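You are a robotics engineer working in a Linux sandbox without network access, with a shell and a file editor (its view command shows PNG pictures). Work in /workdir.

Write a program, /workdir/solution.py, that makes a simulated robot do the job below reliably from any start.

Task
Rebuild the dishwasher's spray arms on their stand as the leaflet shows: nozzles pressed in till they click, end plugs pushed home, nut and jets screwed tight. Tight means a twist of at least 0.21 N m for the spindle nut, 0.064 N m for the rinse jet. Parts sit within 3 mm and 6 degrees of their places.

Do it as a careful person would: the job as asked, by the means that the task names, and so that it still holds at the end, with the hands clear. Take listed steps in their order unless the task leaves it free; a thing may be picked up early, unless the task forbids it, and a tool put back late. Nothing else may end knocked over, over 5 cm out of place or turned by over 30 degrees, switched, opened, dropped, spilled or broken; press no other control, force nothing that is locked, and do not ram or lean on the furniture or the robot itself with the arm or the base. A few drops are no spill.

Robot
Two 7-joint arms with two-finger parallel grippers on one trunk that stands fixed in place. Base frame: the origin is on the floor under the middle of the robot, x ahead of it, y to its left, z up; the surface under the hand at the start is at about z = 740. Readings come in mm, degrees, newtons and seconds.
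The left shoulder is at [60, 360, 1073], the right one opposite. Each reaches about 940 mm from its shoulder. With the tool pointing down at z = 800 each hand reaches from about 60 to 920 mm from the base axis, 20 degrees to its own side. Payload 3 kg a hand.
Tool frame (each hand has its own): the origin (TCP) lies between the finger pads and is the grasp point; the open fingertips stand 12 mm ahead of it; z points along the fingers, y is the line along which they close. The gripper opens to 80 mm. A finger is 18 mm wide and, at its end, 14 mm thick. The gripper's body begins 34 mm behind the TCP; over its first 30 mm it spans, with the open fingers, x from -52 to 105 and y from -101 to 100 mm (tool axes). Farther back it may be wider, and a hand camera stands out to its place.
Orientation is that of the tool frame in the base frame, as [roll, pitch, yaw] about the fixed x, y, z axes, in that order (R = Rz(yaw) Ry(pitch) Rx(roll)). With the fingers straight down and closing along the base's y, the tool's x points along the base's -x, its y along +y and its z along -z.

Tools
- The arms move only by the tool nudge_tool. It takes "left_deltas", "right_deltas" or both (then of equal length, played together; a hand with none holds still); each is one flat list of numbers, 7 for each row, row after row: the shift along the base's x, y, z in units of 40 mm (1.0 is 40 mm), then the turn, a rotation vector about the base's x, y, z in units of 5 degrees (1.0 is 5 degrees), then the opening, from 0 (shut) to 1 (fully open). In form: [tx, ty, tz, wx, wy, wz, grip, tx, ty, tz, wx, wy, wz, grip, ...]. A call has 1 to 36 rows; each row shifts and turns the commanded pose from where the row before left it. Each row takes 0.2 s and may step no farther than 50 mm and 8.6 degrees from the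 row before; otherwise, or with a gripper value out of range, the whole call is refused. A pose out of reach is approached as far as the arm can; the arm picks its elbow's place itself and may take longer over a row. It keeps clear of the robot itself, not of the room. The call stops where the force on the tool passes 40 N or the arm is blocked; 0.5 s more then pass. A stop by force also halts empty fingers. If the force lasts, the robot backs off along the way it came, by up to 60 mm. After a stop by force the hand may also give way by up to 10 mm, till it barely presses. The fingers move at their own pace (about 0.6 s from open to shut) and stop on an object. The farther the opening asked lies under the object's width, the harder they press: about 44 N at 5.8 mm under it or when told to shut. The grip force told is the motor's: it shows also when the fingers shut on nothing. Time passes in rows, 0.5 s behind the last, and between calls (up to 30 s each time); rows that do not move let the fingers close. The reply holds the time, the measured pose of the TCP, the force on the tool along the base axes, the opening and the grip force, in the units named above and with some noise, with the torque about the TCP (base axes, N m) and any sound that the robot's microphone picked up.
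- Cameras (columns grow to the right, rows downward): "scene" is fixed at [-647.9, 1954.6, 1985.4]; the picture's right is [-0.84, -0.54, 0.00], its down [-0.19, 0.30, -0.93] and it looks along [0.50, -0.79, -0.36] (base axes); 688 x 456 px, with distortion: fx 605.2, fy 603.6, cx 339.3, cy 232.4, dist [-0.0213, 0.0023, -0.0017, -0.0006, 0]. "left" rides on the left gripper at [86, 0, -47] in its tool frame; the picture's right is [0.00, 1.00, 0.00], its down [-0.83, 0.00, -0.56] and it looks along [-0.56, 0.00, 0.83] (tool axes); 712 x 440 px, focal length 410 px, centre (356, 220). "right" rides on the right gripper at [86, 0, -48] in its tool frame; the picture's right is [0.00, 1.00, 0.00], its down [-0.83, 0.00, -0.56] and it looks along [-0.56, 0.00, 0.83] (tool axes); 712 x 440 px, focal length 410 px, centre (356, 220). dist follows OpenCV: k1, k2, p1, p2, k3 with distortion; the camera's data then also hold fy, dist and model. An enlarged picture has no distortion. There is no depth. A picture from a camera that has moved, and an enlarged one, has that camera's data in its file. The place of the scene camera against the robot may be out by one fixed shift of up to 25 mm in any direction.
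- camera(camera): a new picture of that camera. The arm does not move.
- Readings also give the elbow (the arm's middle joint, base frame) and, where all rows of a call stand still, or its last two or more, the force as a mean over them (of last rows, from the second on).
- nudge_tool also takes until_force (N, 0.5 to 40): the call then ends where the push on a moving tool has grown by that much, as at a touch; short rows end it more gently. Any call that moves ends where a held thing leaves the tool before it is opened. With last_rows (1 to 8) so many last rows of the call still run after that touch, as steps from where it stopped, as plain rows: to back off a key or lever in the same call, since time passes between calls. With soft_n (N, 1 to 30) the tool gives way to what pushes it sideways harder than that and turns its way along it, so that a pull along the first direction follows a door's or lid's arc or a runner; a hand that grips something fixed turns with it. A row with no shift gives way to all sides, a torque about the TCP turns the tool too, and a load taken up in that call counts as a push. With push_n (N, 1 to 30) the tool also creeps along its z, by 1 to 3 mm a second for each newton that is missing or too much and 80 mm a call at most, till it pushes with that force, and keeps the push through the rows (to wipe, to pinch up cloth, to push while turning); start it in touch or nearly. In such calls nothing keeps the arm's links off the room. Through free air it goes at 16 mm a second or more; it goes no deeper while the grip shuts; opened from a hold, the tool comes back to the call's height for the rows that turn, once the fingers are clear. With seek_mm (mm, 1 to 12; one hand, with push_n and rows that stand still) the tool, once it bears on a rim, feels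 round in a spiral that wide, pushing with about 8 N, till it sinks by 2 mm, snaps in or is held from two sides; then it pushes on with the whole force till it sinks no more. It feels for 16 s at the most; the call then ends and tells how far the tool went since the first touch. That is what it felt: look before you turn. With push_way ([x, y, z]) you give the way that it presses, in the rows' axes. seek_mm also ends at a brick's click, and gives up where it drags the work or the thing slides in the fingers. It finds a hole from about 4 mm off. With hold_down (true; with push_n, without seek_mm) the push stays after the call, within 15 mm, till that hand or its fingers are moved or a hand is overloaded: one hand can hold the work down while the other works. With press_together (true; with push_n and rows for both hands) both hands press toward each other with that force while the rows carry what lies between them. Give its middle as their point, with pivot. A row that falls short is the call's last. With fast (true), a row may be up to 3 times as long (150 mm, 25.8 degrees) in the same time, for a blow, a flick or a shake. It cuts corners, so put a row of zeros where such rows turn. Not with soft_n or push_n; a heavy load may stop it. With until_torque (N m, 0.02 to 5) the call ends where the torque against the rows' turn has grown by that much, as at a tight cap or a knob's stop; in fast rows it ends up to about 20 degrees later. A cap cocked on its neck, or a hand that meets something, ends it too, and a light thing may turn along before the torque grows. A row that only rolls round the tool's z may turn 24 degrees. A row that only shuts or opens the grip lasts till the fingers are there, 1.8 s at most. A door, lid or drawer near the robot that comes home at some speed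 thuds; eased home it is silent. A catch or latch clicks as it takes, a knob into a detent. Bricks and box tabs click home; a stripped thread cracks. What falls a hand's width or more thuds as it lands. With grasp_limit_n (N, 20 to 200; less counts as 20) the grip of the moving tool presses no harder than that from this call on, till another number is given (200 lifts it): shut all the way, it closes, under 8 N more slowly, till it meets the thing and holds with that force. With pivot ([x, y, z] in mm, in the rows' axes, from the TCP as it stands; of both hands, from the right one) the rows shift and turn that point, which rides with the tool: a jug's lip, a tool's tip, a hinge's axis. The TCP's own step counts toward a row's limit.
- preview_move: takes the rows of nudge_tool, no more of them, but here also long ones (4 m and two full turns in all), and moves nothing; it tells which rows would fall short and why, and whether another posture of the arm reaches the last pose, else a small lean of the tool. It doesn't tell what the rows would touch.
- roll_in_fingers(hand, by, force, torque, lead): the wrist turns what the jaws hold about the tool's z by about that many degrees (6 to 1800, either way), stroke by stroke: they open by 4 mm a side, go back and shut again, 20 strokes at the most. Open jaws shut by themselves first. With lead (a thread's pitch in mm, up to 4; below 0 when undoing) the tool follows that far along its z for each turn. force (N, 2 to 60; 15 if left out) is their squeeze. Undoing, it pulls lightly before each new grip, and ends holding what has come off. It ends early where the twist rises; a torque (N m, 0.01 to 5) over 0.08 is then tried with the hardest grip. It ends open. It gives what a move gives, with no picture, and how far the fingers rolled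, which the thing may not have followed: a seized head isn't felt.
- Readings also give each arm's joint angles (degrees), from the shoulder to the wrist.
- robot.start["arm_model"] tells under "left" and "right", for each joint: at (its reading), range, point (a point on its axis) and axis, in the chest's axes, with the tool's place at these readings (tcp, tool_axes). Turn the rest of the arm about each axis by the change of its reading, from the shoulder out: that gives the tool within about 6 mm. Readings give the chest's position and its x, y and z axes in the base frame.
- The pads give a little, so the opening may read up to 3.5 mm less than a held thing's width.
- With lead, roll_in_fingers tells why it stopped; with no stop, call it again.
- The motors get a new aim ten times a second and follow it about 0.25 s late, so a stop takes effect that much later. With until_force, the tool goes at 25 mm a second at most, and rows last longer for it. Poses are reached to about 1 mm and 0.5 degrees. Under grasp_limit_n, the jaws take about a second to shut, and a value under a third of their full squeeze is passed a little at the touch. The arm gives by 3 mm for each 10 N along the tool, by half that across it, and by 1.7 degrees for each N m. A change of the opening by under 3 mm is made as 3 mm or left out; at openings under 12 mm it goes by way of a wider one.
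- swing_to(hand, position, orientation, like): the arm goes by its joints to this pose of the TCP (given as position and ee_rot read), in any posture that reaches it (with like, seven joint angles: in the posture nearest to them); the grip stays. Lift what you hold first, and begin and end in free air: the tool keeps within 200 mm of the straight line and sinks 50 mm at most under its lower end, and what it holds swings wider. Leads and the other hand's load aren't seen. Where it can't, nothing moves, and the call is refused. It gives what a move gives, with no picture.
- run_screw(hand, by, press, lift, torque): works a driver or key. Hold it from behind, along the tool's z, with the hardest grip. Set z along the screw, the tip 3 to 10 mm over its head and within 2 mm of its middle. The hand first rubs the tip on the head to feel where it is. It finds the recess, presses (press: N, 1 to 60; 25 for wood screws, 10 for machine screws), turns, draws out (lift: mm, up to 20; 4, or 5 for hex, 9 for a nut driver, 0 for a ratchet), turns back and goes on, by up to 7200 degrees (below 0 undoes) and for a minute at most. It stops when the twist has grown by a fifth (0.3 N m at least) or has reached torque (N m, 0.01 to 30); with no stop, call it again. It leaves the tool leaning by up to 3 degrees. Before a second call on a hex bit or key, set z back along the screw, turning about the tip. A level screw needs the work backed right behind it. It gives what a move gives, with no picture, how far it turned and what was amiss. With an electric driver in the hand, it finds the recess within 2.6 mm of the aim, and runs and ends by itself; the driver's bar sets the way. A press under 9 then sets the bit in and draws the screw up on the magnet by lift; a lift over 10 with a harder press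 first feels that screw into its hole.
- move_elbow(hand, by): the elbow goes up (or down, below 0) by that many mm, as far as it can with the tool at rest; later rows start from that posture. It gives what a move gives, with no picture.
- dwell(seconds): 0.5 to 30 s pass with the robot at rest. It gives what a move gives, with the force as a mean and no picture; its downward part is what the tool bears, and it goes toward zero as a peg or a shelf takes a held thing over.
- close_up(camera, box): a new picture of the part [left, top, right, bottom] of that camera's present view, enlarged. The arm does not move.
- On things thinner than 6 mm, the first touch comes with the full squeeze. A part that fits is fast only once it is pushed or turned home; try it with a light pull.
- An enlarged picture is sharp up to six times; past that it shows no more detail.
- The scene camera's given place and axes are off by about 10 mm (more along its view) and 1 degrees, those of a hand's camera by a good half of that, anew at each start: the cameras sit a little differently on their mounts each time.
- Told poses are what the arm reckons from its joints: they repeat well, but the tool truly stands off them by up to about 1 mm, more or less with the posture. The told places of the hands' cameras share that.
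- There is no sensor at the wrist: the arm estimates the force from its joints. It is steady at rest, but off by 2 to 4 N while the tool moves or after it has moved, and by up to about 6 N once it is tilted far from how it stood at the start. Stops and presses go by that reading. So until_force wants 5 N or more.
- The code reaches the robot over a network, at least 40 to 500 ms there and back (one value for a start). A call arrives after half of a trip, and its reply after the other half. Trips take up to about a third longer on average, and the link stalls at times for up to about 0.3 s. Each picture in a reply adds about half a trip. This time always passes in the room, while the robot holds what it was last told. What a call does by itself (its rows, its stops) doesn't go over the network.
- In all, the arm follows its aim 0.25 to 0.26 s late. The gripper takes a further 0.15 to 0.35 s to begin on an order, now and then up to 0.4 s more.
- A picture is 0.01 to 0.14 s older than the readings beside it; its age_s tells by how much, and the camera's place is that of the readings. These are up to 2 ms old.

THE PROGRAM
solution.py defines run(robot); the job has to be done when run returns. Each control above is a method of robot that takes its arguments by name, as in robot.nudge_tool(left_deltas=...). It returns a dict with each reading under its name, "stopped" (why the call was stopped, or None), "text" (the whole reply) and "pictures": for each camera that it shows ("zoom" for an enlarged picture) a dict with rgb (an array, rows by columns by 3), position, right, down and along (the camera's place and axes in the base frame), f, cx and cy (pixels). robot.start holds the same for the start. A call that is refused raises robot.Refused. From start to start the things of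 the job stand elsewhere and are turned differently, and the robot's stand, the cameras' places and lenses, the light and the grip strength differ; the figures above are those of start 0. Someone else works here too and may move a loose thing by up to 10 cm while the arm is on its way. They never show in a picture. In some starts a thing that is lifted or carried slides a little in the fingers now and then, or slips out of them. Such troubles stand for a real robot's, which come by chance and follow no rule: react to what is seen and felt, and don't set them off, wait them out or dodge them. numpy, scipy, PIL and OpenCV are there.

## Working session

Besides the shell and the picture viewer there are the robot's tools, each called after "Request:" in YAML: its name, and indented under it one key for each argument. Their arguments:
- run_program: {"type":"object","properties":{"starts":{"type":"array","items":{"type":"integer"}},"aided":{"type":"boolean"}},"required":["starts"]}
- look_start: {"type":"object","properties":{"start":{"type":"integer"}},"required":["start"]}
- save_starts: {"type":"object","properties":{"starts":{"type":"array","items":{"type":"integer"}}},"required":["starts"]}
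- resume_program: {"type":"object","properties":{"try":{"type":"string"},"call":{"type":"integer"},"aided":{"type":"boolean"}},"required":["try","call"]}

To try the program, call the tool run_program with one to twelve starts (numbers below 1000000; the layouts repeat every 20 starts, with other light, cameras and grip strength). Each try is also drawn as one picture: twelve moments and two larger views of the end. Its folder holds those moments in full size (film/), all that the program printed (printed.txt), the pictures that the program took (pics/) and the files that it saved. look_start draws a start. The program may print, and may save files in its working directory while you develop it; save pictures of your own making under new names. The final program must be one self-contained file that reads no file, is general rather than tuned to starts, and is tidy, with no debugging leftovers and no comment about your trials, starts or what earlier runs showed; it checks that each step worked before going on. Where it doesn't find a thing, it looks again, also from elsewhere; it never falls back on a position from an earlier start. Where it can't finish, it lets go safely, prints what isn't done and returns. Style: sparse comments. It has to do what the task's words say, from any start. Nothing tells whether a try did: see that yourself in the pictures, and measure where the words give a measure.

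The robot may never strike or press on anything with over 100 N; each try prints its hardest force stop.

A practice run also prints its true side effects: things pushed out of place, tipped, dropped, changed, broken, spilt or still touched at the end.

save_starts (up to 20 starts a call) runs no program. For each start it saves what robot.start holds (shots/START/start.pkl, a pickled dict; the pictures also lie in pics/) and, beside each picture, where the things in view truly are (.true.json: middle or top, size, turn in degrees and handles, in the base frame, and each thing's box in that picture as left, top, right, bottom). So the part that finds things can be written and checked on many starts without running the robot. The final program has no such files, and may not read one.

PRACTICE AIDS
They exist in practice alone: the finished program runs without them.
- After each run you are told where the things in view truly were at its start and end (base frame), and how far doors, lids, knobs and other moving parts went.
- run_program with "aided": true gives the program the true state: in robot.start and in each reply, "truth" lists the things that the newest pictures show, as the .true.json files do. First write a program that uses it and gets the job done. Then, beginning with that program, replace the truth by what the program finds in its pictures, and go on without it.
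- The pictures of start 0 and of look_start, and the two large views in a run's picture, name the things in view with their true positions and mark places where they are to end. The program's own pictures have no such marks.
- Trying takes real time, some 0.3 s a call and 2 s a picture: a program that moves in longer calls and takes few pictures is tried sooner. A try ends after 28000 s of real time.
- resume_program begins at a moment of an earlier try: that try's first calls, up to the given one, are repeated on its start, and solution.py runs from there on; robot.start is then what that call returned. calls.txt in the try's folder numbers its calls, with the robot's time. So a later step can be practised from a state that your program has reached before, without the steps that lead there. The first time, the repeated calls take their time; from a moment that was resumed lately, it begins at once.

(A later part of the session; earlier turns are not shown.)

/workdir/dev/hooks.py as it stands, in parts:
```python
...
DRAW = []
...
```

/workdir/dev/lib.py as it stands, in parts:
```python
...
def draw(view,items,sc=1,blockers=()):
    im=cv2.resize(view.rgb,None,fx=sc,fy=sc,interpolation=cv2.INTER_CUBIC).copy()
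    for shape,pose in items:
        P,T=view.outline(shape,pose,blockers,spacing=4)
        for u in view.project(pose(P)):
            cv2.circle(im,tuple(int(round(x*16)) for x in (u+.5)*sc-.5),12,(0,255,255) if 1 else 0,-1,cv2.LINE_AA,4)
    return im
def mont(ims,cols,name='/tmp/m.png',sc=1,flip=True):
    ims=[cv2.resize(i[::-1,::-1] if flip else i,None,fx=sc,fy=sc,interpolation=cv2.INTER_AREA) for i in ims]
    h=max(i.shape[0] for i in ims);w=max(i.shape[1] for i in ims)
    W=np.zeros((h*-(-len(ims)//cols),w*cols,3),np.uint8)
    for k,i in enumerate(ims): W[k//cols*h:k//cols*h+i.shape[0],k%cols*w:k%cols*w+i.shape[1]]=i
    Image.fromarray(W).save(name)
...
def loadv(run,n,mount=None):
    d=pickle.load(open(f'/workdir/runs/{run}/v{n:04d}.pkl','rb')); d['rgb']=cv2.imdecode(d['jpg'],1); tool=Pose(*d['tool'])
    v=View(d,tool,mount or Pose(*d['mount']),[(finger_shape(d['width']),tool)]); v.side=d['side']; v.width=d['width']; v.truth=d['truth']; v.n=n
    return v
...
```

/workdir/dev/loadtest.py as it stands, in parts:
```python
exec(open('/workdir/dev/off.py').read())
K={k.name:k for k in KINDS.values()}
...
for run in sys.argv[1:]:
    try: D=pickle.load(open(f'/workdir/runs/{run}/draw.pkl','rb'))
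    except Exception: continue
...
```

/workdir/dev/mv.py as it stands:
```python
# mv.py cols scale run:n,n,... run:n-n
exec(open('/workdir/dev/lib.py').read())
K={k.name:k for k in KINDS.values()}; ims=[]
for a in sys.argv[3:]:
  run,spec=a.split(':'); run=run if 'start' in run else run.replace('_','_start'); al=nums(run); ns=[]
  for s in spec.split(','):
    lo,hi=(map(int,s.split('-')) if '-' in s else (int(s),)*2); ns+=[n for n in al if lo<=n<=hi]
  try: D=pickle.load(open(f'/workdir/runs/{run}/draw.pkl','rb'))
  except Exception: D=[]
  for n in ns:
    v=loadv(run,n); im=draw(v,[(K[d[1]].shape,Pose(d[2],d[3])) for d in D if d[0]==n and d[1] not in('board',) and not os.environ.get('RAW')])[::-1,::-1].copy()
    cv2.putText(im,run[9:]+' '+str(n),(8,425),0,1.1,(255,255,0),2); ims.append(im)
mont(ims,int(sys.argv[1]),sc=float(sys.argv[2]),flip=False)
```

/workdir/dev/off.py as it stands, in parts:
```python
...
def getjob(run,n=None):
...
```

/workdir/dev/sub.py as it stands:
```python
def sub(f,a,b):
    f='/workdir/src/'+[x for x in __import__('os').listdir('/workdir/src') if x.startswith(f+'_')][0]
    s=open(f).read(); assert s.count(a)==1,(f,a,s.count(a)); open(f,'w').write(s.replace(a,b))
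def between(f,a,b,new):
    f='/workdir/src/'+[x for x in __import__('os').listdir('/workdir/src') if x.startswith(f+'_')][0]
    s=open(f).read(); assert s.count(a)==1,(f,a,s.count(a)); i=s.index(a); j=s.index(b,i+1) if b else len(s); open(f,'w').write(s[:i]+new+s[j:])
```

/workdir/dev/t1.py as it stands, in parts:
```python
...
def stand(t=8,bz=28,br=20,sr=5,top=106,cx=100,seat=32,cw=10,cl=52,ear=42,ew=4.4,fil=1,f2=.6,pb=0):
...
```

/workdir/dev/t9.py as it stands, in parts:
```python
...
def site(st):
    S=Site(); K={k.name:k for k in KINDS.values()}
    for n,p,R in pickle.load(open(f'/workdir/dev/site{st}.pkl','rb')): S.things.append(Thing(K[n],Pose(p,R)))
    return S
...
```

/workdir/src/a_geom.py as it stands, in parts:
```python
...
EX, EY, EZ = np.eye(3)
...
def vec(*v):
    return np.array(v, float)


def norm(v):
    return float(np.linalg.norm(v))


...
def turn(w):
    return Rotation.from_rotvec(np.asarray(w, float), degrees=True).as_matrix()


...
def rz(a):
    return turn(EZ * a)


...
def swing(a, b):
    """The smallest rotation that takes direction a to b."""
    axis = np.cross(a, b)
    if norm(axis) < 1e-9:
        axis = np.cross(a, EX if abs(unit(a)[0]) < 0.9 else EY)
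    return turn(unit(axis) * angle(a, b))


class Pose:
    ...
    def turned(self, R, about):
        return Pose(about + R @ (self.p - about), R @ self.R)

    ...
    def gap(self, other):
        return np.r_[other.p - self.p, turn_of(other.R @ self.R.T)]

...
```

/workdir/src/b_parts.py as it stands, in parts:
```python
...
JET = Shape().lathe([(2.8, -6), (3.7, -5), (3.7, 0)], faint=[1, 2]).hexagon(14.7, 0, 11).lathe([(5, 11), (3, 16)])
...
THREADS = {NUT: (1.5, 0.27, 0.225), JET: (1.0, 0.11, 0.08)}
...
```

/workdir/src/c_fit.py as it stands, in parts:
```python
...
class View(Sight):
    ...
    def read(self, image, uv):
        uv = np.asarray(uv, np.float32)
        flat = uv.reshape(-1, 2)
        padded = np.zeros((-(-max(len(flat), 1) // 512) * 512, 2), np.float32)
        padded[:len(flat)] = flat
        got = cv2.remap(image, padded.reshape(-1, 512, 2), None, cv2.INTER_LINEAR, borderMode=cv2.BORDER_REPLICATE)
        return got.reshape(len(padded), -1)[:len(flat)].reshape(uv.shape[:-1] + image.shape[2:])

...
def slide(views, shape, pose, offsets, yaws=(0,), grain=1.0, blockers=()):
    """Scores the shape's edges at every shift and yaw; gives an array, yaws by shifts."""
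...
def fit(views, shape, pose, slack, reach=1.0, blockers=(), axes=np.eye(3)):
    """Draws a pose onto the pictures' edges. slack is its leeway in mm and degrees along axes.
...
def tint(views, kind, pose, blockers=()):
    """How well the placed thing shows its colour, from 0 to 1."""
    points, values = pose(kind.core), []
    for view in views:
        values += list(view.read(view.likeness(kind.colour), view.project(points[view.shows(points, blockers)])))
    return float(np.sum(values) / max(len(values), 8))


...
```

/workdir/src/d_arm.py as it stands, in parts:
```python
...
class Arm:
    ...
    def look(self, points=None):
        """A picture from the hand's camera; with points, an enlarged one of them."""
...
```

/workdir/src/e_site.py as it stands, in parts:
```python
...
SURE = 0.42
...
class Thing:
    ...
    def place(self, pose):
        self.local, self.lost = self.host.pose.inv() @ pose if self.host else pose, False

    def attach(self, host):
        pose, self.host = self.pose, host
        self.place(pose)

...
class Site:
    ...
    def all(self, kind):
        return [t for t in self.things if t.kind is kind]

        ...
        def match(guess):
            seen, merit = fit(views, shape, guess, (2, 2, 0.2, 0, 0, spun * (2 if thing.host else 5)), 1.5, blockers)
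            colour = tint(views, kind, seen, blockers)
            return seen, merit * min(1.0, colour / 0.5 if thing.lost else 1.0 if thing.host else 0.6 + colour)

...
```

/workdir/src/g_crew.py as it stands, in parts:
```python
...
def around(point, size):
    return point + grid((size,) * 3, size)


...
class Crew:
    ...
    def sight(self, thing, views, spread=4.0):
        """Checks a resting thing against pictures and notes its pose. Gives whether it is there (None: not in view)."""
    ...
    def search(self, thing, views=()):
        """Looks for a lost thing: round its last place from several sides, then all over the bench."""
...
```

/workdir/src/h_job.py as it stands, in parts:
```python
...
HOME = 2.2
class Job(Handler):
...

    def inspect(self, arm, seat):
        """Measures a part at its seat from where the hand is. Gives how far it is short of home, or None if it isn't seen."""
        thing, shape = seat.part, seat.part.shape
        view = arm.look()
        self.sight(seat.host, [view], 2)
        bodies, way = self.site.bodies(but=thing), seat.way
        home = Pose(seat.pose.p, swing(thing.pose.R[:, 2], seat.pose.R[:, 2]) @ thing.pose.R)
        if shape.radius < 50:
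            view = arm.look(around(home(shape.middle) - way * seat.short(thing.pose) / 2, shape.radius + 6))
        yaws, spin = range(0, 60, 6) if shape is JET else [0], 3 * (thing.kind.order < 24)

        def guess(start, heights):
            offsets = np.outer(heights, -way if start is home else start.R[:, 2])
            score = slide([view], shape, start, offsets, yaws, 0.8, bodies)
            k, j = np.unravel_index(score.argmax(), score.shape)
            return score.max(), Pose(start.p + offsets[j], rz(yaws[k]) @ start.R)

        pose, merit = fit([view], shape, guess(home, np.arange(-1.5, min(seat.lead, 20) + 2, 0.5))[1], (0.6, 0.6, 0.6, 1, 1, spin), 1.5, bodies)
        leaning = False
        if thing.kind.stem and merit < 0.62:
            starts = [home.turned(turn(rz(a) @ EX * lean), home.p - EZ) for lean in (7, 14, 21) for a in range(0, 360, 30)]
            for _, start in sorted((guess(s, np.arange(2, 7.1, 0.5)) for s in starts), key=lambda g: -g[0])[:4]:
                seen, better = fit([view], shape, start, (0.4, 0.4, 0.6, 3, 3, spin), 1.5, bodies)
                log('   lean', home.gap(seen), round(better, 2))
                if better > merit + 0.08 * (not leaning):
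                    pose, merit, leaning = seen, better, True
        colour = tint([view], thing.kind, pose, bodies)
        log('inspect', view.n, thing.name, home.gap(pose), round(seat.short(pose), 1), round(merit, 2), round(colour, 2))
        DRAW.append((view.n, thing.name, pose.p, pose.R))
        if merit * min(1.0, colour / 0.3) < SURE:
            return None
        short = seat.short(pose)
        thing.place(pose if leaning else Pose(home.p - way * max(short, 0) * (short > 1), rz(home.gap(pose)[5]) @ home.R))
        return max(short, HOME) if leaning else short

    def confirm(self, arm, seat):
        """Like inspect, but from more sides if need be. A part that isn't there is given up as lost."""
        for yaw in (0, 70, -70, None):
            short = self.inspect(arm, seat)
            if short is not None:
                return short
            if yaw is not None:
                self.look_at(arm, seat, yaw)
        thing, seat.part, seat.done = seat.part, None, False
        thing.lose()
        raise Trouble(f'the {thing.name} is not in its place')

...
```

```bash
cd /workdir; cat src/g_crew.py; cat dev/off.py dev/sub.py dev/build.sh dev/m1.py; ls dev
```

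```text
# ---------------------------------------------------------------- moving about and looking

SURVEY = ((470, 380, 31), (660, 350, 18), (600, 100, -20), (620, 100, 8), (480, 110, 29))
FRINGES = ((400, 130, 40), (400, 420, 40), (560, 560, 30), (720, 480, 0), (720, 200, -10))


def around(point, size):
    return point + grid((size,) * 3, size)


def aloft(tool, points):
    """The tool pose, raised till its points would clear the stand wherever that has been moved to."""
    return tool.shifted(EZ * max(0, TABLE + SPINDLE_TOP + 15 - tool(points)[:, 2].min()))


class Crew:
    """The two arms and what they know of the bench."""

    def __init__(self, robot):
        self.robot, self.site = robot, Site()
        self.arms = [Arm(robot, 'right'), Arm(robot, 'left')]
        self.planner = Planner(self.arms, self.site)
        self.stand = self.site.things[0]

    def route(self, arm, start, goal, load=None, margin=15):
        """Up, across and down, clear of everything known."""
        terrain, points = self.site.terrain(but=load and load[0]), arm.outline(load)
        way = [start] + arm.glide(start, goal)
        top = float(max(p.p[2] + margin - terrain.headroom(p(points), margin) for p in way))
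        if norm((goal.p - start.p)[:2]) > 150:
            top = max(top, *(aloft(p, points).p[2] for p in way if p.p[2] < 1000), 0)
        over, above = (Pose((*p.p[:2], max(top, p.p[2])), p.R) for p in (start, goal))
        up, down = straight(start, over, 35) + [over], [above] + straight(above, goal, 30)
        return (up if top > start.p[2] else []) + arm.glide(over, above) + (down if top > goal.p[2] else [])

    def park(self, arm):
        if not arm.parked:
            arm.fly(self.route(arm, arm.aim, Pose((*arm.aim.p[:2], max(arm.aim.p[2], 940)), arm.aim.R)), settle=0)
            arm.fly(self.route(arm, arm.aim, arm.home), settle=0)

    def travel(self, arm, goal, margin=15):
        self.park(self.arms[arm is self.arms[0]])
        arm.fly(self.route(arm, arm.aim, goal, arm.load, margin))

    def nearest_arm(self, point):
        return min(self.arms, key=lambda arm: norm(arm.pivots[0] - point) + 0.2 * norm(arm.pose.p - point))

    def gaze(self, arm, point, yaw, pitch, distance):
        """Takes a picture with the point in its middle, from the nearest stance that the arm can take."""
        changes = sorted(itertools.product(range(-120, 121, 30), range(0, -61, -10)), key=lambda c: abs(c[0]) / 10 - c[1])
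        stances = [stance(arm.bearing(point) + yaw + more_yaw, pitch + more_pitch) for more_yaw, more_pitch in changes]
        poses = [Pose(point - R @ (MOUNT.p + distance * MOUNT.R[:, 2]), R) for R in stances]
        terrain = self.site.terrain()
        for pose, room in zip(poses, arm.solve(poses)[1]):
            if room > 8 and terrain.headroom(pose(arm.outline()), 15) > 12:
                self.travel(arm, pose)
                return arm.look()
        raise Trouble('found no place to look from')

    def scan(self, arm, places=SURVEY):
        views = []
        arm.opening = 80.0
        for x, y, pitch in places:
            self.travel(arm, Pose((x, arm.sign * y, 1060), stance(0, pitch)))
            views.append(arm.look())
        if arm.cast is None:
            arm.cast = np.median([v.cast for v in views], 0)
        for view in views:
            view.cast = arm.cast
        return views

    def spot_stand(self, view):
        """The stand's pose as a camera sees it whose mount isn't known yet."""
        for guess in [self.stand.pose] * bool(self.stand.pose) + [None]:
            guess = guess or (guesses([view], self.stand.kind, Pose(), TABLE, BENCH, 1) or [Pose()])[0]
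            pose = home_in([view], STAND, guess, (24, 24, 24), 4, 3)
            pose, merit = fit([view], STAND, pose, (3, 3, 3, 1, 1, 1), 1.5)
            if merit > 0.5:
                return pose

    def calibrate(self, arm, views):
        best = np.inf
        for _ in range(4):
            seen = next(filter(None, map(self.spot_stand, views[::-1])), None)
            if not seen:
                views = self.scan(arm)
                continue
            self.stand.place(Pose((*seen.p[:2], TABLE), rz(seen.yaw)))
            middle, views, poses = seen.p * (1, 1, 0) + EZ * (TABLE + 25), [], []
            for yaw, pitch, distance in ((0, -15, 270), (-65, 0, 250), (65, 0, 250), (0, 15, 290)):
                views.append(self.gaze(arm, middle, yaw, pitch, distance))
                poses.append(self.spot_stand(views[-1]))
            if all(poses):
                mount, pose, scatter = find_mount(views, poses)
                log('mount', arm.side, MOUNT.gap(mount), ps(pose), scatter)
                if scatter < best:
                    best, arm.mount = scatter, mount
                    self.stand.place(pose)
                if scatter < 1.25:
                    break
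        if best > 2:
            raise Trouble('could not see the stand well enough to trust the cameras')

    def survey(self):
        views = []
        for arm in self.arms:
            arm.move(Pose((*arm.aim.p[:2], 1060), arm.aim.R))
        for arm in self.arms:
            own = self.scan(arm)
            self.calibrate(arm, own)
            for view in own:
                view.camera = view.tool @ arm.mount
            views += own
        self.park(self.arms[1])
        self.refresh(views)

    def sight(self, thing, views, spread=4.0):
        """Checks a resting thing against pictures and notes its pose. Gives whether it is there (None: not in view)."""
        poses = [thing.pose] if thing.host else thing.kind.rockings(thing.pose)
        pose, merit = max((self.site.settle(views, thing, guess, spread) for guess in poses), key=lambda found: found[1] or 0)
        log('sight', views[0].n, thing.name, thing.pose.gap(pose), merit and round(merit, 2))
        DRAW.append((views[0].n, thing.name, pose.p, pose.R))
        if merit is None:
            return None
        if merit > SURE:
            thing.place(pose)
        return bool(merit > SURE)

    def sight_mounted(self, thing, view):
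        """Checks the stand, and the spray arms from there up to a fitted part. Gives whether the last in view is there."""
        below = self.sight_mounted(thing.host, view) if thing.host else None
        own = self.sight(thing, [view], 5) if thing.shape.radius > 50 else None
        return below if own is None else own

    def sight_near(self, view, point, but=None):
        for thing in self.site.things:
            if thing.present and thing is not but and not thing.host:
                if np.linalg.norm(thing.pose(thing.shape.cloud) - point, axis=1).min() < 70:
                    self.sight(thing, [view])

    def refresh(self, views, wanted=None, region=BENCH, least=SURE):
        """Brings what is known in line with new pictures. A wanted thing is looked for in any way that it can lie."""
        doubted = []
        for thing in self.site.things:
            if thing.present and not thing.host and thing.shape is not LEAFLET:
                core = thing.pose(thing.kind.core)
                plain = [v for v in views if v.shows(core, self.site.bodies(but=thing)).mean() > 0.6]
                if plain and not self.sight(thing, plain):
                    doubted.append(thing)
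        for thing in doubted:
            thing.lost = True
        for kind in map(KINDS.get, STOCK):
            sought = bool(wanted) and kind is wanted.kind
            self.site.find(views, kind, not wanted, region, least if sought or not wanted else 0.6)
        for thing in doubted:
            thing.lost = False

    def search(self, thing, views=()):
        """Looks for a lost thing: round its last place from several sides, then all over the bench."""
        views = list(views)
        if thing.pose:
            last, reach = thing.middle, 130 + thing.shape.radius
            last[2] = min(last[2], FLOORS[0])
            region = np.maximum(last[:2] - reach, BENCH[0]), np.minimum(last[:2] + reach, BENCH[1])
            arm = next((arm for arm in self.arms if arm.load), None) or self.nearest_arm(last)
            arm.opening = 0.0 if arm.load else 80.0
            for yaw in (0, 60, -60):
                views.append(self.gaze(arm, last, yaw, 15, 350))
                self.refresh(views, thing, region, SURE + 0.12)
                if not thing.lost:
                    return
        if not any(arm.load for arm in self.arms):
            for places, least in ((SURVEY, SURE + 0.1), (FRINGES, SURE + 0.1), (SURVEY, SURE)):
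                self.refresh([view for arm in self.arms for view in self.scan(arm, places)], thing, least=least)
                if not thing.lost:
                    return
        raise Trouble(f'could not find the {thing.name}')
os_=__import__('os'); os_.environ['OFFLINE']='1'
exec(open('/workdir/dev/lib.py').read()); exec(open('/workdir/dev/hooks.py').read())
class Fake:
    Refused=ValueError
    def __init__(s,st): s.start=pickle.load(open(f'/workdir/shots/{st%20}/start.pkl','rb'))
def getjob(run,n=None):
    fs=sorted(glob.glob(f'/workdir/runs/{run}/s0*.pkl')+glob.glob(f'/workdir/runs/{run}/s1*.pkl'))
    f=[f for f in fs if n is None or int(os.path.basename(f)[1:5])<=n][-1]
    job=Job(Fake(int(run.split('start')[1].split('_')[0])))
    d=pickle.load(open(f,'rb'))
    if d['things'][1][0]=='leaflet':
        T=d['things']; T[1:4]=[T[2],T[3],T[1]]
        if T[3][1] and (T[3][1][0][0]<750): T[3]=('leaflet',(vec(T[0][1][0][0]+320,0,740),np.eye(3)),None,False)
    restore(job,d)
    for a in job.arms: a.pose=a.aim
    return job
def open_seats(job,key):
    return [s for g in job.steps for s in g if s.kind is KINDS[key] and not s.part]
def sub(f,a,b):
    f='/workdir/src/'+[x for x in __import__('os').listdir('/workdir/src') if x.startswith(f+'_')][0]
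    s=open(f).read(); assert s.count(a)==1,(f,a,s.count(a)); open(f,'w').write(s.replace(a,b))
def between(f,a,b,new):
    f='/workdir/src/'+[x for x in __import__('os').listdir('/workdir/src') if x.startswith(f+'_')][0]
    s=open(f).read(); assert s.count(a)==1,(f,a,s.count(a)); i=s.index(a); j=s.index(b,i+1) if b else len(s); open(f,'w').write(s[:i]+new+s[j:])
#!/bin/bash
# build.sh main.py : src + hooks + main
cd /workdir; (for f in src/*.py; do cat $f; echo; echo; done; cat dev/hooks.py; cat $1) > solution.py; python3 -m py_compile solution.py
def run(robot):
    job = begin(robot)
    try:
        if not RESUME: job.survey(); dump(job, 'survey')
        for seats in job.steps: job.do_step(seats)
        job.check_plugs()
    except Exception:
        log(traceback.format_exc())
    dump(job, 'end')
    job.withdraw()
    log('UNDONE', [seat.kind.name for seats in job.steps for seat in seats if not seat.done])
base0.py
build.sh
dry.py
ev
hooks.py
leaf.py
lg
lib.py
loads.py
loadtest.py
m1.py
m2.py
m_survey.py
mont.py
mounts006.pkl
mv.py
off.py
res.py
site0.pkl
site10.pkl
site13.pkl
site14.pkl
site16.pkl
site2.pkl
site3.pkl
site5.pkl
site7.pkl
site8.pkl
slides.py
sub.py
t1.py
t10.py
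t11.py
t12.py
t2.py
t3.py
t4.py
t5.py
t5b.py
t6.py
t7.py
t8.py
t9.py
vw.py
```

```bash
cd /workdir; cat dev/hooks.py dev/lib.py; cat dev/lg dev/ev; W=170 dev/lg 026_start18 400 | head -70
```

```text
# ---- dev hooks
import pickle, time, os, traceback
np.set_printoptions(suppress=True, linewidth=220, precision=2)
LOG = open('log.txt', 'w') if not os.environ.get('OFFLINE') else None
STATE = dict(n=0, t=0, views=0, truth=None)
def log(*a):
    print(f"[{STATE['n']} {STATE['t']:.0f}s]", *a, file=LOG, flush=True)
def ps(P):
    return f"{np.round(P.p,1)} z{np.round(P.R[:,2],3)} yaw {P.yaw:.1f}"
class Spy:
    def __init__(s, r): s.r = r; s.start = r.start; s.Refused = r.Refused
    def __getattr__(s, name):
        def call(**k):
            STATE['n'] += 1
            r = getattr(s.r, name)(**k)
            STATE['t'] = r.get('time', STATE['t']); STATE['truth'] = r.get('truth', STATE['truth'])
            if name not in ('camera', 'close_up'):
                hs = [h for h in ('left', 'right') if h + '_deltas' in k or k.get('hand') == h]
                extra = [l for l in r['text'].split('\n') if not l.startswith(('left_', 'right_', 'chest', 'time', 'left joints', 'right joints'))]
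                log('  .', name, {a: (len(b) // 7 if a.endswith('deltas') else b) for a, b in k.items()},
                    *[f"{r[h+'_position']} {r[h+'_ee_rot']} F{r[h+'_wrist_force']} T{r[h+'_wrist_torque']} w{r[h+'_width']} g{r[h+'_grasp_force']} q{[round(x) for x in r[h+'_joint angles']]}" for h in hs if h + '_position' in r], *extra)
            return r
        return call
_look = Arm.look
def look(self, points=None):
    v = _look(self, points)
    v.n = STATE['n']; v.side = self.side; v.width = self.width
    if LOG: pickle.dump(dict(side=self.side, jpg=cv2.imencode('.jpg', v.rgb, [cv2.IMWRITE_JPEG_QUALITY, 97])[1], f=v.f, cx=v.centre[0] + .5, cy=v.centre[1] + .5, tool=(v.tool.p, v.tool.R), mount=(self.mount.p, self.mount.R), width=self.width, truth=STATE['truth']), open(f'v{v.n:04d}.pkl', 'wb'))
    return v
Arm.look = look
DRAW = []
def dump(job, name):
    ix = {id(t): k for k, t in enumerate(job.site.things)}
    P = lambda p: p and (p.p, p.R)
    pickle.dump(dict(n=STATE['n'], start={k: v for k, v in job.robot.start.items() if k not in ('pictures', 'truth')}, things=[(t.name, P(t.local), ix.get(id(t.host)), t.lost) for t in job.site.things],
                     seats=[[(ix.get(id(s.part)), s.done) for s in g] for g in job.steps], arms=[(P(a.mount), a.cast, P(a.aim), a.opening) for a in job.arms]), open(f's{STATE["n"]:04d}_{name}.pkl', 'wb'))
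    pickle.dump(DRAW, open('draw.pkl', 'wb'))
def restore(job, d):
    for t, (_, p, h, lost) in zip(job.site.things, d['things']): t.host, t.local, t.lost = None if h is None else job.site.things[h], p and Pose(*p), lost
    STATE['n'] = d['n']
    for k, g in enumerate(job.steps):
        for j, s in enumerate(g):
            if 'seats' in d: p, s.done = d['seats'][k][j]; s.part = None if p is None else job.site.things[p]
            elif s.host.pose:
                s.part = next((t for t in job.site.all(s.kind) if t.host and norm(t.pose.p - s.pose.p) < 5), None); s.done = bool(s.part)
    for a, (m, c, aim, o) in zip(job.arms, d['arms']): a.mount, a.cast, a.aim, a.opening = Pose(*m), c, Pose(*aim), o
def truth(*names):
    log('TRUTH', [(t['name'], t['centre'], t['yaw'], t['tilt']) for t in STATE['truth'] or [] if any(n in t['name'] for n in names)])
RESUME = None
def begin(robot):
    spy = Spy(robot)
    if RESUME: spy.start = RESUME['start']
    job = Job(spy)
    if RESUME:
        restore(job, RESUME)
        for a in job.arms: a.note(robot.start)
    return job
import glob,pickle,json,sys,os,time
import numpy as np, cv2
from PIL import Image
np.set_printoptions(suppress=True,linewidth=220,precision=2)
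for f in sorted(glob.glob('/workdir/src/*.py')): exec(compile(open(f).read(),f,'exec'))
def draw(view,items,sc=1,blockers=()):
    im=cv2.resize(view.rgb,None,fx=sc,fy=sc,interpolation=cv2.INTER_CUBIC).copy()
    for shape,pose in items:
        P,T=view.outline(shape,pose,blockers,spacing=4)
        for u in view.project(pose(P)):
            cv2.circle(im,tuple(int(round(x*16)) for x in (u+.5)*sc-.5),12,(0,255,255) if 1 else 0,-1,cv2.LINE_AA,4)
    return im
def mont(ims,cols,name='/tmp/m.png',sc=1,flip=True):
    ims=[cv2.resize(i[::-1,::-1] if flip else i,None,fx=sc,fy=sc,interpolation=cv2.INTER_AREA) for i in ims]
    h=max(i.shape[0] for i in ims);w=max(i.shape[1] for i in ims)
    W=np.zeros((h*-(-len(ims)//cols),w*cols,3),np.uint8)
    for k,i in enumerate(ims): W[k//cols*h:k//cols*h+i.shape[0],k%cols*w:k%cols*w+i.shape[1]]=i
    Image.fromarray(W).save(name)
from scipy.spatial import cKDTree
def told(pic):
    C=np.array([pic['right'],pic['down'],pic['along']]).T
    return Pose(pic['position'],Rotation.from_matrix(C).as_matrix())@MOUNT.inv()
def tune(make,params,free,obs,reaches=(1.5,1,.6,.4,.3),slack=(5,5,5,2,2,2),blockers=()):
    """obs: list of [views, pose]; refits poses and params in turn-free joint ICP"""
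    params=dict(params)
    for reach in reaches:
        S=make(**params); J=[];R=[];W=[]
        n=len(free); N=n+6*len(obs)
        Ss=[make(**{**params,k:params[k]+.05}) for k in free]
        for i,(views,pose) in enumerate(obs):
            for v in views:
                m=Match(v,S,pose,max(1.3,reach*v.scale(pose.p)),blockers)
                if len(m.points)==0: continue
                j=np.zeros((len(m.points),N)); r=m.misses(pose)
                for a,e in enumerate(np.eye(6)): j[:,n+6*i+a]=(m.misses(pose.nudged(.01*e))-r)/.01
                uv=v.project(pose(m.points))
                for a,s2 in enumerate(Ss):
                    P,T=v.outline(s2,pose,blockers); u2,n2=v.normals(pose(P),T@pose.R.T)
                    d,k=cKDTree(np.c_[P]).query(m.points)
                    j[:,a]=np.where(d<.15,np.sum((u2[k]-uv)*m.normal,1)/.05,0)
                J.append(j);R.append(r);W.append((m.weight/m.reach/(1+(r/m.reach)**2))**2)
        J=np.vstack(J);R=np.concatenate(R);W=np.concatenate(W)
        pr=np.r_[np.ones(n)/4,np.tile(1/np.maximum(np.array(slack,float),1e-3)**2,len(obs))]
        H=J.T@(J*W[:,None])+np.diag(pr); x=-np.linalg.solve(H,J.T@(W*R))
        for a,k in enumerate(free): params[k]+=x[a]
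        for i,o in enumerate(obs): o[1]=o[1].nudged(x[n+6*i:n+6*i+6])
    sd=np.sqrt(np.diag(np.linalg.inv(H)))
    print({k:(round(float(params[k]),2),round(float(sd[a]),2)) for a,k in enumerate(free)})
    return params
def loadv(run,n,mount=None):
    d=pickle.load(open(f'/workdir/runs/{run}/v{n:04d}.pkl','rb')); d['rgb']=cv2.imdecode(d['jpg'],1); tool=Pose(*d['tool'])
    v=View(d,tool,mount or Pose(*d['mount']),[(finger_shape(d['width']),tool)]); v.side=d['side']; v.width=d['width']; v.truth=d['truth']; v.n=n
    return v
def nums(run): return sorted(int(f[-8:-4]) for f in glob.glob(f'/workdir/runs/{run}/v*.pkl'))
#!/bin/bash
# lg run [from-call] : log without plain moves
awk -v from=${2:-0} '{n=substr($1,2)+0} /^\[/{on=(n>=from)} on' /workdir/runs/$1/log.txt | grep -v "  \. nudge_tool {'[a-z]*_deltas': [0-9]*} .*[0-9]\]\( head pan.*\)\?$" | grep -v "preview_move.*reach.*every\|^    [~^ ]*$" | sed 's/ head pan, tilt: \[[^]]*\]//; s/np.float64//g; s/array//g' | cut -c1-${W:-260}
#!/usr/bin/env python3
# ev run : jumps of things in the truth, slips, troubles
import sys,glob,pickle,re,numpy as np
for run in sys.argv[1:]:
    print('==',run)
    for l in open(f'/workdir/runs/{run}/log.txt',errors='ignore'):
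        m=re.match(r'\[(\d+) (\d+)s\]',l)
        if not m: continue
        if 'left the tool' in l and 'TROUBLE' not in l or 'thud' in l or 'passed its limit' in l and 'TROUBLE' not in l:
            print(' ',m[0],re.sub(r' F\[.*?\] T\[.*?\]','',l[len(m[0]):].strip())[:230])
        elif 'found ' in l and 'TROUBLE' not in l and int(m[1])>60: print(' ',l.strip()[:120])
[401 675s] sight 401 board [-0.24 -0.05 -0.01  0.    0.   -0.03] 0.82
[401 675s] sight 401 end plug [  3.35   4.33   3.31 -11.3    6.42   0.78] 0.54
[402 675s] sight 402 end plug [-0.72 -0.75 -3.38 11.36 -6.32  0.22] 0.48
[407 682s]   . nudge_tool {'left_deltas': 7, 'until_force': 9} [673.3, 329.7, 773.6] [-179.9, 0.0, 60.9] F[-0.9, 0.8, 2.1] T[-0.19, -0.14, 0.12] w50.2 g0.1 q[-16, 40, 18,
[412 689s] grip end plug 35.3 36 [-0.1  -0.33  0.16  0.1   0.18  0.2 ]
[413 689s]    hyp [-0.04  0.23 -0.04 -0.    0.    0.  ] 0.51
[413 689s]    hyp [-0.51  0.13  0.99 -0.    0.    0.  ] 0.57
[413 689s]    hyp [  2.65   0.03  -9.56  -0.06 -29.71   0.09] 0.51
[413 689s]    hyp [  0.53   0.16  -6.61  -0.05 -24.     0.06] 0.52
[413 689s]    hyp [ -0.97  -0.    -3.74  -0.04 -17.48   0.04] 0.52
[413 689s]    hyp [ -0.75   0.1   -1.9   -0.08 -11.03   0.09] 0.54
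[413 689s]    hyp [-0.6   0.12 -1.65 -0.02 -4.82  0.17] 0.62
[413 689s]    hyp [-0.41  0.09  2.06 -0.09  1.85  0.09] 0.63
[413 689s]    hyp [-0.77  0.14  3.69 -0.06  6.27  0.1 ] 0.66
[413 689s]    hyp [ 0.28  0.13  6.91 -0.05 12.59  0.07] 0.56
[413 689s]    hyp [ 0.27  0.03 10.33 -0.06 17.85  0.04] 0.5
[413 689s]    hyp [-2.67  0.13  4.53 -0.1  23.92  0.04] 0.53
[413 689s]    hyp [-2.52  0.09  8.82 -0.09 31.12  0.04] 0.48
[413 689s] load 413 end plug [-0.04  0.23 -0.04 -0.    0.    0.  ] 0.51 35.3
[416 696s] sight 416 stand [0. 0. 0. 0. 0. 0.] None
[418 698s]    hyp [-0.07 -0.21 -0.23  0.   -0.   -0.  ] 0.57
[418 698s]    hyp [-1.16  0.14  0.73  0.   -0.   -0.  ] 0.6
[418 698s]    hyp [-1.02  0.08  1.35 -0.02  1.73  0.1 ] 0.64
[418 698s] load 418 end plug [-0.07 -0.21 -0.23  0.   -0.   -0.  ] 0.57 35.3
[419 698s] sight 419 stand [0. 0. 0. 0. 0. 0.] None
[419 698s] sight 419 wash arm [ 0.76 -1.43  0.09  0.   -0.    0.33] 0.8
[420 698s] mouth 420 wash arm [-0.04 -0.03  0.05  0.    0.    0.  ] 0.85
[422 702s] over [-0.12  0.19  0.19  0.07  0.03  0.13] [-1.6  0.9  1.3]
[423 706s]   . nudge_tool {'left_deltas': 15, 'until_force': 6} [507.3, -185.1, 788.0] [-180.0, -0.2, 73.7] F[-1.3, -1.2, -1.4] T[0.02, -0.21, -0.05] w35.3 g42.5 q[32, 52
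[423 706s] advance 1 6 False 1.9 [-1.3 -1.2 -1.4] False
[424 709s]   . nudge_tool {'left_deltas': 10, 'until_force': 11} [508.0, -179.0, 788.7] [180.0, 0.1, 73.7] F[-2.7, -9.6, -2.2] T[0.0, -0.16, 0.09] w35.3 g43.2 q[31, 52, 2
[424 709s] advance -8 11 False -4.1 [-2.7 -9.6 -2.2] False
[428 712s] sight 428 wash arm [ 0.05 -0.78  0.1  -0.    0.   -0.49] 0.53
[429 712s] inspect 429 end plug [-2.38 -7.71  0.03  0.13 -0.01 -0.21] 8.1 0.41 0.62
[431 716s] sight 431 stand [ 0.87 -0.45  0.04 -0.    0.   -0.44] 0.71
[432 716s] sight 432 wash arm [-1.48 -1.31  0.04 -0.   -0.    0.47] 0.64
[433 716s] inspect 433 end plug [-2.12 -7.43  0.05  0.31  0.02 -0.51] 7.7 0.37 0.19
[435 721s] sight 435 stand [-0.02 -0.2  -0.   -0.    0.    0.08] 0.72
[436 721s] sight 436 wash arm [-0.06 -0.14  0.02  0.    0.   -0.04] 0.72
[437 721s] inspect 437 end plug [ 0.25  0.33 -0.    0.04  0.17 -0.17] -0.4 0.3 0.62
[439 728s] sight 439 stand [-0.51  0.44  0.02  0.    0.    0.24] 0.79
[440 728s] sight 440 wash arm [-0.31 -1.41  0.03  0.    0.   -0.06] 0.68
[441 728s] inspect 441 end plug [-1.66 -5.43  0.08  0.13 -0.21 -0.35] 5.7 0.37 0.27
[441 728s] TROUBLE the end plug is not in its place
[447 743s] sight 447 stand [ 0.29  0.11  0.01 -0.    0.   -0.12] 0.77
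[447 743s] sight 447 board [-0.21  0.35  0.    0.    0.   -0.09] 0.83
[447 743s] sight 447 thrust ring [-0.09  0.12 -0.    0.    0.    0.  ] 0.78
[447 743s] sight 447 rinse jet [-0.35 -0.29  0.    0.    0.    3.45] 0.61
[447 743s] sight 447 rinse jet [-0.53 -0.59  0.    0.    0.    0.41] 0.62
[447 743s] sight 447 spindle nut [-0.39  0.24  0.    0.    0.    0.  ] 0.65
[449 752s] sight 447 stand [-0.03  0.09  0.   -0.   -0.   -0.01] 0.82
[449 752s] sight 447 board [-0.02  0.    0.01  0.    0.   -0.  ] 0.83
[449 752s] sight 447 thrust ring [-0.01  0.01 -0.    0.    0.    0.  ] 0.78
[449 752s] sight 447 rinse jet [ 0.04 -0.05  0.    0.    0.   -0.26] 0.72
[449 752s] sight 447 rinse jet [0.06 0.02 0.   0.   0.   0.28] 0.65
[449 752s] sight 447 spindle nut [ 0.04 -0.05 -0.    0.    0.    0.  ] 0.65
[451 766s] sight 447 stand [-0.15 -0.31  0.02 -0.   -0.    0.03] 0.81
[451 766s] sight 447 board [ 0.05  0.01 -0.    0.    0.    0.03] 0.85
[451 766s] sight 447 thrust ring [-0.02 -0.03 -0.    0.    0.    0.  ] 0.86
[451 766s] sight 447 rinse jet [-0.05  0.02 -0.    0.    0.   -0.15] 0.72
[451 766s] sight 447 rinse jet [ 0.01 -0.   -0.    0.    0.    0.39] 0.62
[451 766s] sight 451 square coupling [ 0.12  0.66  0.01  0.    0.   -1.7 ] 0.78
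[451 766s] sight 447 spindle nut [-0.16  0.13  0.    0.    0.    0.  ] 0.74
[473 806s] sight 461 stand [-1.06  0.08 -0.03 -0.   -0.   -0.02] 0.76
[473 806s] sight 453 board [ 0.32 -0.17 -0.02  0.    0.    0.06] 0.9
[473 806s] sight 465 board [ 0.1  -0.48  0.08  0.    0.    0.05] 0.84
[473 806s] sight 453 thrust ring [ 0.07 -0.05 -0.01  0.    0.    0.  ] 0.85
[473 806s] sight 453 rinse jet [ 0.57  0.36 -0.    0.    0.   -0.28] 0.72
[473 806s] sight 453 rinse jet [ 0.81  0.65 -0.01  0.    0.    3.29] 0.67
[473 806s] sight 453 rinse arm [-0.14  0.13 -0.01  0.    0.   -0.  ] 0.73
```

```bash
cd /workdir; python3 dev/mv.py 4 0.55 026_18:428,429,432,433,436,437,440,441; for r in 026_start18 026_start17 026_start15 026_start19 026_start3 026_start14 026_start8 026_start9 026_start11 026_start12 026_start13 026_start16; do echo $r; grep -a "inspect.*end plug" runs/$r/log.txt | cut -c1-140; done
```

```text
026_start18
[374 624s] inspect 374 end plug [ 0.67  1.04 -0.28  0.3  -0.04 -0.63] 1.2 0.56 0.95
[429 712s] inspect 429 end plug [-2.38 -7.71  0.03  0.13 -0.01 -0.21] 8.1 0.41 0.62
[433 716s] inspect 433 end plug [-2.12 -7.43  0.05  0.31  0.02 -0.51] 7.7 0.37 0.19
[437 721s] inspect 437 end plug [ 0.25  0.33 -0.    0.04  0.17 -0.17] -0.4 0.3 0.62
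[441 728s] inspect 441 end plug [-1.66 -5.43  0.08  0.13 -0.21 -0.35] 5.7 0.37 0.27
026_start17
[608 1326s] inspect 608 end plug [-4.17  1.7   0.01 -0.06 -0.01 -0.05] 4.5 0.4 0.53
[612 1334s] inspect 612 end plug [ 1.29 -1.3   0.13 -0.03 -0.28  0.4 ] -1.7 0.39 0.83
[616 1340s] inspect 616 end plug [-2.31  0.92 -0.11 -0.07  0.21  0.19] 2.5 0.37 0.84
[620 1348s] inspect 620 end plug [-0.75  0.47 -0.19 -0.01  0.61 -0.57] 0.9 0.63 0.65
026_start15
[522 1136s] inspect 522 end plug [-0.33 -0.1  -0.1   0.26 -0.36 -0.72] 0.3 0.58 0.92
[578 1247s] inspect 578 end plug [-1.82 -0.33  0.17 -0.07  0.06 -1.05] -1.9 0.28 0.91
[582 1255s] inspect 582 end plug [ 0.36  0.45 -0.13 -0.07 -0.16  1.45] 0.4 0.52 0.92
[846 1969s] inspect 846 end plug [-1.46 -0.74 -0.13 -0.43  0.74  1.07] 1.6 0.59 0.81
[850 1974s] inspect 850 end plug [ 3.09  0.51 -0.22  0.07 -0.04  0.37] 3.1 0.57 0.98
026_start19
[628 1316s] inspect 628 end plug [ 0.35  0.36  0.23  0.09 -0.18  0.07] 0.4 0.55 0.89
[882 1959s] inspect 882 end plug [-0.59 -0.16 -0.4  -0.16 -0.14  2.05] 0.6 0.57 0.87
[1169 2716s] inspect 1169 end plug [-1.22 -0.49  0.1   0.1  -0.38  1.89] 1.3 0.55 0.86
[1173 2721s] inspect 1173 end plug [ 4.83  1.16 -0.26  0.06 -0.19 -0.85] 5.0 0.53 0.97
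026_start3
[517 905s] inspect 517 end plug [ 0.41  2.07 -0.12  0.53 -0.02  0.16] 2.1 0.46 0.94
[582 1011s] inspect 582 end plug [-0.18 -2.35  0.3  -0.54  0.05  0.26] 2.3 0.57 0.93
026_start14
[537 926s] inspect 537 end plug [-0.    1.1  -0.3  -0.18 -0.24 -1.63] 1.1 0.53 0.94
[587 1016s] inspect 587 end plug [-0.15  0.67 -0.2  -0.09  0.08  0.57] -0.7 0.72 0.8
[817 1669s] inspect 817 end plug [-0.62  1.22 -0.2  -0.3   0.28  0.74] 1.3 0.6 1.0
[823 1682s] inspect 823 end plug [ 0.55 -1.44  0.17 -0.15  0.32  0.25] 1.5 0.54 0.99
026_start8
026_start9
[453 814s] inspect 453 end plug [ 0.51  1.13 -0.33  0.7  -0.16 -0.25] 1.2 0.54 0.86
[506 901s] inspect 506 end plug [ 0.87  1.9  -0.18 -0.51  0.43  0.35] -2.1 0.76 0.95
026_start11
[492 919s] inspect 492 end plug [ 0.18  0.32 -0.52 -0.12  0.11 -0.  ] -0.3 0.78 0.89
[567 1052s] inspect 567 end plug [-1.19 -0.99 -0.09  0.1   0.06  0.16] -1.5 0.8 0.32
026_start12
[509 896s] inspect 509 end plug [-0.06  0.42 -0.55 -0.2  -0.09 -0.21] -0.3 0.77 0.9
[573 995s] inspect 573 end plug [ 1.57 -1.71  0.48  0.15  0.23  0.69] -2.3 0.46 0.84
026_start13
026_start16
```

View /tmp/m.png

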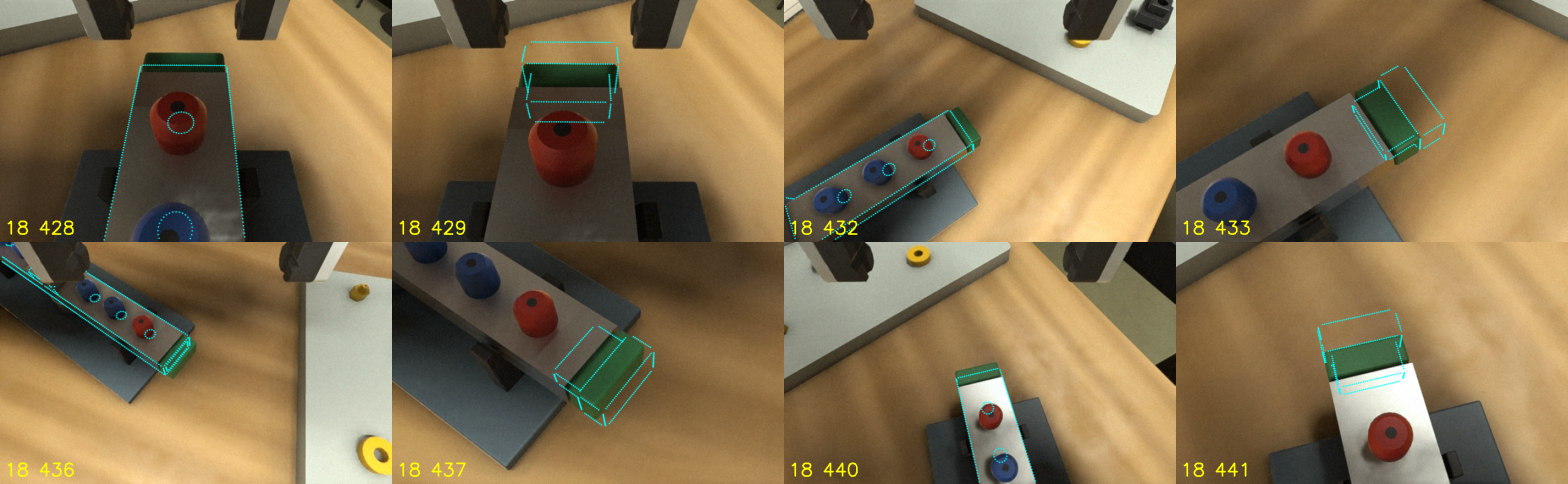

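```bash
cd /workdir; cp -r src /tmp/src_bak5; cat > /tmp/e1.py <<'EOF'
exec(open('/workdir/dev/sub.py').read())
between('h', "    def inspect(self, arm, seat):", "    def confirm(self, arm, seat):", '''    def inspect(self, arm, seat):
        """Measures a part at its seat from where the hand is. Gives how far it is short of home, or None if it isn't seen."""
        thing, shape = seat.part, seat.part.shape
        view, felt = arm.look(), seat.short(thing.pose)
        self.sight(seat.host, [view], 5)
        bodies, way = self.site.bodies(but=thing), seat.way
        home = Pose(seat.pose.p, swing(thing.pose.R[:, 2], seat.pose.R[:, 2]) @ thing.pose.R)
        if shape.radius < 50:
            view = arm.look(around(home(shape.middle) - way * felt / 2, shape.radius + 6))
        yaws, spin = range(0, 60, 6) if shape is JET else [0], 3 * (thing.kind.order < 24)

        def guess(start, heights):
            offsets = np.outer(heights, -way if start is home else start.R[:, 2])
            score = slide([view], shape, start, offsets, yaws, 0.8, bodies)
            k, j = np.unravel_index(score.argmax(), score.shape)
            return score.max(), Pose(start.p + offsets[j], rz(yaws[k]) @ start.R)

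        def measure(start, shift, tilt, doubt):
            pose, merit = fit([view], shape, start, (shift, shift, 0.6, tilt, tilt, spin), 1.5, bodies)
            merit *= min(1.0, tint([view], thing.kind, pose, bodies) / 0.3)
            log('   hyp', home.gap(pose), round(merit, 2))
            return merit - doubt, merit, pose

        # Where the part felt home, another place has to look clearly better.
        doubt = 0.08 * (felt < HOME and shape not in THREADS)
        found = [measure(guess(home, np.arange(-1.5, 1.6, 0.5))[1], 0.6, 1, 0),
                 measure(guess(home, np.arange(2, min(seat.lead, 20) + 2, 0.5))[1], 0.6, 1, doubt)]
        if thing.kind.stem and max(f[1] for f in found) < 0.62:
            starts = [home.turned(turn(rz(a) @ EX * lean), home.p - EZ) for lean in (7, 14, 21) for a in range(0, 360, 30)]
            starts = sorted((guess(s, np.arange(2, 7.1, 0.5)) for s in starts), key=lambda g: -g[0])[:4]
            found += [measure(start, 0.4, 3, doubt + 0.08) for _, start in starts]
        best = max(found, key=lambda f: f[0])
        (_, merit, pose), leaning = best, found.index(best) > 1
        log('inspect', view.n, thing.name, home.gap(pose), round(seat.short(pose), 1), round(merit, 2))
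        DRAW.append((view.n, thing.name, pose.p, pose.R))
        if merit < SURE:
            return None
        short = seat.short(pose)
        thing.place(pose if leaning else Pose(home.p - way * short * (short > HOME), rz(home.gap(pose)[5]) @ home.R))
        return max(short, HOME) if leaning else short

''')
EOF
python3 /tmp/e1.py
cat > dev/insp.py <<'EOF'
# insp.py NAME-FILTER RUN... : repeat the inspections offline
exec(open('/workdir/dev/off.py').read())
import re
flt=sys.argv[1]; VERB=os.environ.get('V')
_log=log
def log(*a):
    if a[0]=='inspect': LAST[:]=a
    if VERB: print('      ',*a)
LAST=[]
ims=[]
for run in sys.argv[2:]:
    only=None
    if ':' in run: run,only=run.split(':'); only=[int(x) for x in only.split(',')]
    run=run.replace('_','_start') if 'start' not in run else run
    dr=pickle.load(open(f'/workdir/runs/{run}/draw.pkl','rb'))
    dumps=sorted(int(os.path.basename(f)[1:5]) for f in glob.glob(f'/workdir/runs/{run}/s[01]*.pkl'))
    for l in open(f'/workdir/runs/{run}/log.txt',errors='ignore'):
        m=re.match(r'\[\d+ \d+s\] inspect (\d+) ([a-z ]+) \[.*\] (\S+) (\S+)',l)
        if not m or not re.search(flt,m[2]): continue
        n,name=int(m[1]),m[2]
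        if only and n not in only: continue
        e=[d for d in dr if d[0]==n and d[1]==name]
        if not e: continue
        job=getjob(run,n); p=e[-1][2]
        seat=min((s for g in job.steps for s in g if s.kind.name==name),key=lambda s:norm(s.pose.p-p))
        if not seat.part:
            seat.part=next(t for t in job.site.all(seat.kind) if not t.host); seat.part.place(Pose(seat.pose.p,swing(e[-1][3][:,2],seat.pose.R[:,2])@e[-1][3])); seat.part.attach(seat.host)
        big=seat.kind.shape.radius>50
        vs=[loadv(run,n)] if big else [loadv(run,n-1),loadv(run,n)]
        # the host as it was believed at the last sighting before
        prev=[d for d in dr if d[0]<n-1 and d[1]==seat.host.name]
        st=[d for d in dr if d[0]<n-1 and d[1]=='stand']
        if st: job.stand.place(Pose(st[-1][2],st[-1][3]))
        if prev: seat.host.place(Pose(prev[-1][2],prev[-1][3]))
        arm=next(a for a in job.arms if a.side==vs[0].side)
        for v in vs: v.cast=arm.cast
        it=iter(vs); arm.look=lambda points=None: next(it)
        short=job.inspect(arm,seat)
        T=vs[-1].truth or []
        me=min((t for t in T if name.split()[-1] in t['name']),key=lambda t:norm(vec(*t['centre'])-seat.pose(seat.kind.shape.middle)),default=None)
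        tr=None
        if me:
            c=vec(*me['centre'])
            if name=='end plug':
                w=[t for t in T if t['name']=='wash arm']; tr=w and round(norm((c-vec(*w[0]['centre']))[:2])-144,1)
            else: tr=round(c[2]-seat.pose(seat.kind.shape.middle)[2],1)
        print(run,n,name,'old',m[3],m[4],'new',LAST[4],LAST[5],'true',tr,me and me['tilt'],'  <<<' if short is None or (tr is not None and tr!=[] and (short<HOME)!=(tr<2)) else '',flush=True)
        if only: ims+=[draw(v,[(seat.host.shape,seat.host.pose),(seat.part.shape,seat.part.pose)],1,job.site.bodies()) for v in vs]
if ims: mont(ims,4,sc=.55)
EOF
time python3 dev/insp.py plug 026_{3,9,11,12,14,15,17,18,19}
```

```text
026_start3 517 end plug old 2.1 0.46 new 1.4 0.47 true [] 177 
026_start3 582 end plug old 2.3 0.57 new 2.2 0.56 true [] 177 
026_start9 453 end plug old 1.2 0.54 new 1.3 0.54 true [] 177 
026_start9 506 end plug old -2.1 0.76 new 0.3 0.68 true [] 177 
026_start11 492 end plug old -0.3 0.78 new -0.7 0.78 true [] 177 
026_start11 567 end plug old -1.5 0.8 new -1.7 0.8 true [] 3 
026_start12 509 end plug old -0.3 0.77 new -0.2 0.77 true [] 177 
026_start12 573 end plug old -2.3 0.46 new 1.1 0.64 true [] 177 
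026_start14 537 end plug old 1.1 0.53 new 1.1 0.53 true [] 177 
026_start14 587 end plug old -0.7 0.72 new -0.2 0.72 true [] 177 
026_start14 817 end plug old 1.3 0.6 new 1.3 0.52 true [] 177 
026_start14 823 end plug old 1.5 0.54 new 1.5 0.55 true [] 177 
026_start15 522 end plug old 0.3 0.58 new 0.4 0.59 true [] 177 
026_start15 578 end plug old -1.9 0.28 new 0.4 0.56 true [] 177 
026_start15 582 end plug old 0.4 0.52 new 0.5 0.54 true [] 177 
026_start15 846 end plug old 1.6 0.59 new 1.6 0.59 true [] 176 
026_start15 850 end plug old 3.1 0.57 new 2.9 0.58 true [] 176 
026_start17 608 end plug old 4.5 0.4 new -0.0 0.8 true [] 176 
026_start17 612 end plug old -1.7 0.39 new 0.6 0.57 true [] 176 
026_start17 616 end plug old 2.5 0.37 new 1.3 0.4 true [] 176   <<<
026_start17 620 end plug old 0.9 0.63 new 0.9 0.61 true [] 176 
026_start18 374 end plug old 1.2 0.56 new -1.7 0.58 true [] 177 
026_start18 429 end plug old 8.1 0.41 new 0.1 0.59 true [] 177 
026_start18 433 end plug old 7.7 0.37 new 0.5 0.46 true [] 177 
026_start18 437 end plug old -0.4 0.3 new 0.8 0.4 true [] 177   <<<
026_start18 441 end plug old 5.7 0.37 new 0.4 0.55 true [] 177 
026_start19 628 end plug old 0.4 0.55 new 0.4 0.55 true [] 177 
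026_start19 882 end plug old 0.6 0.57 new 0.6 0.59 true [] 177 
026_start19 1169 end plug old 1.3 0.55 new 1.4 0.53 true [] 176 
026_start19 1173 end plug old 5.0 0.53 new 4.8 0.54 true [] 175 
real	0m17.155s
user	0m17.134s
sys	0m0.199s
```

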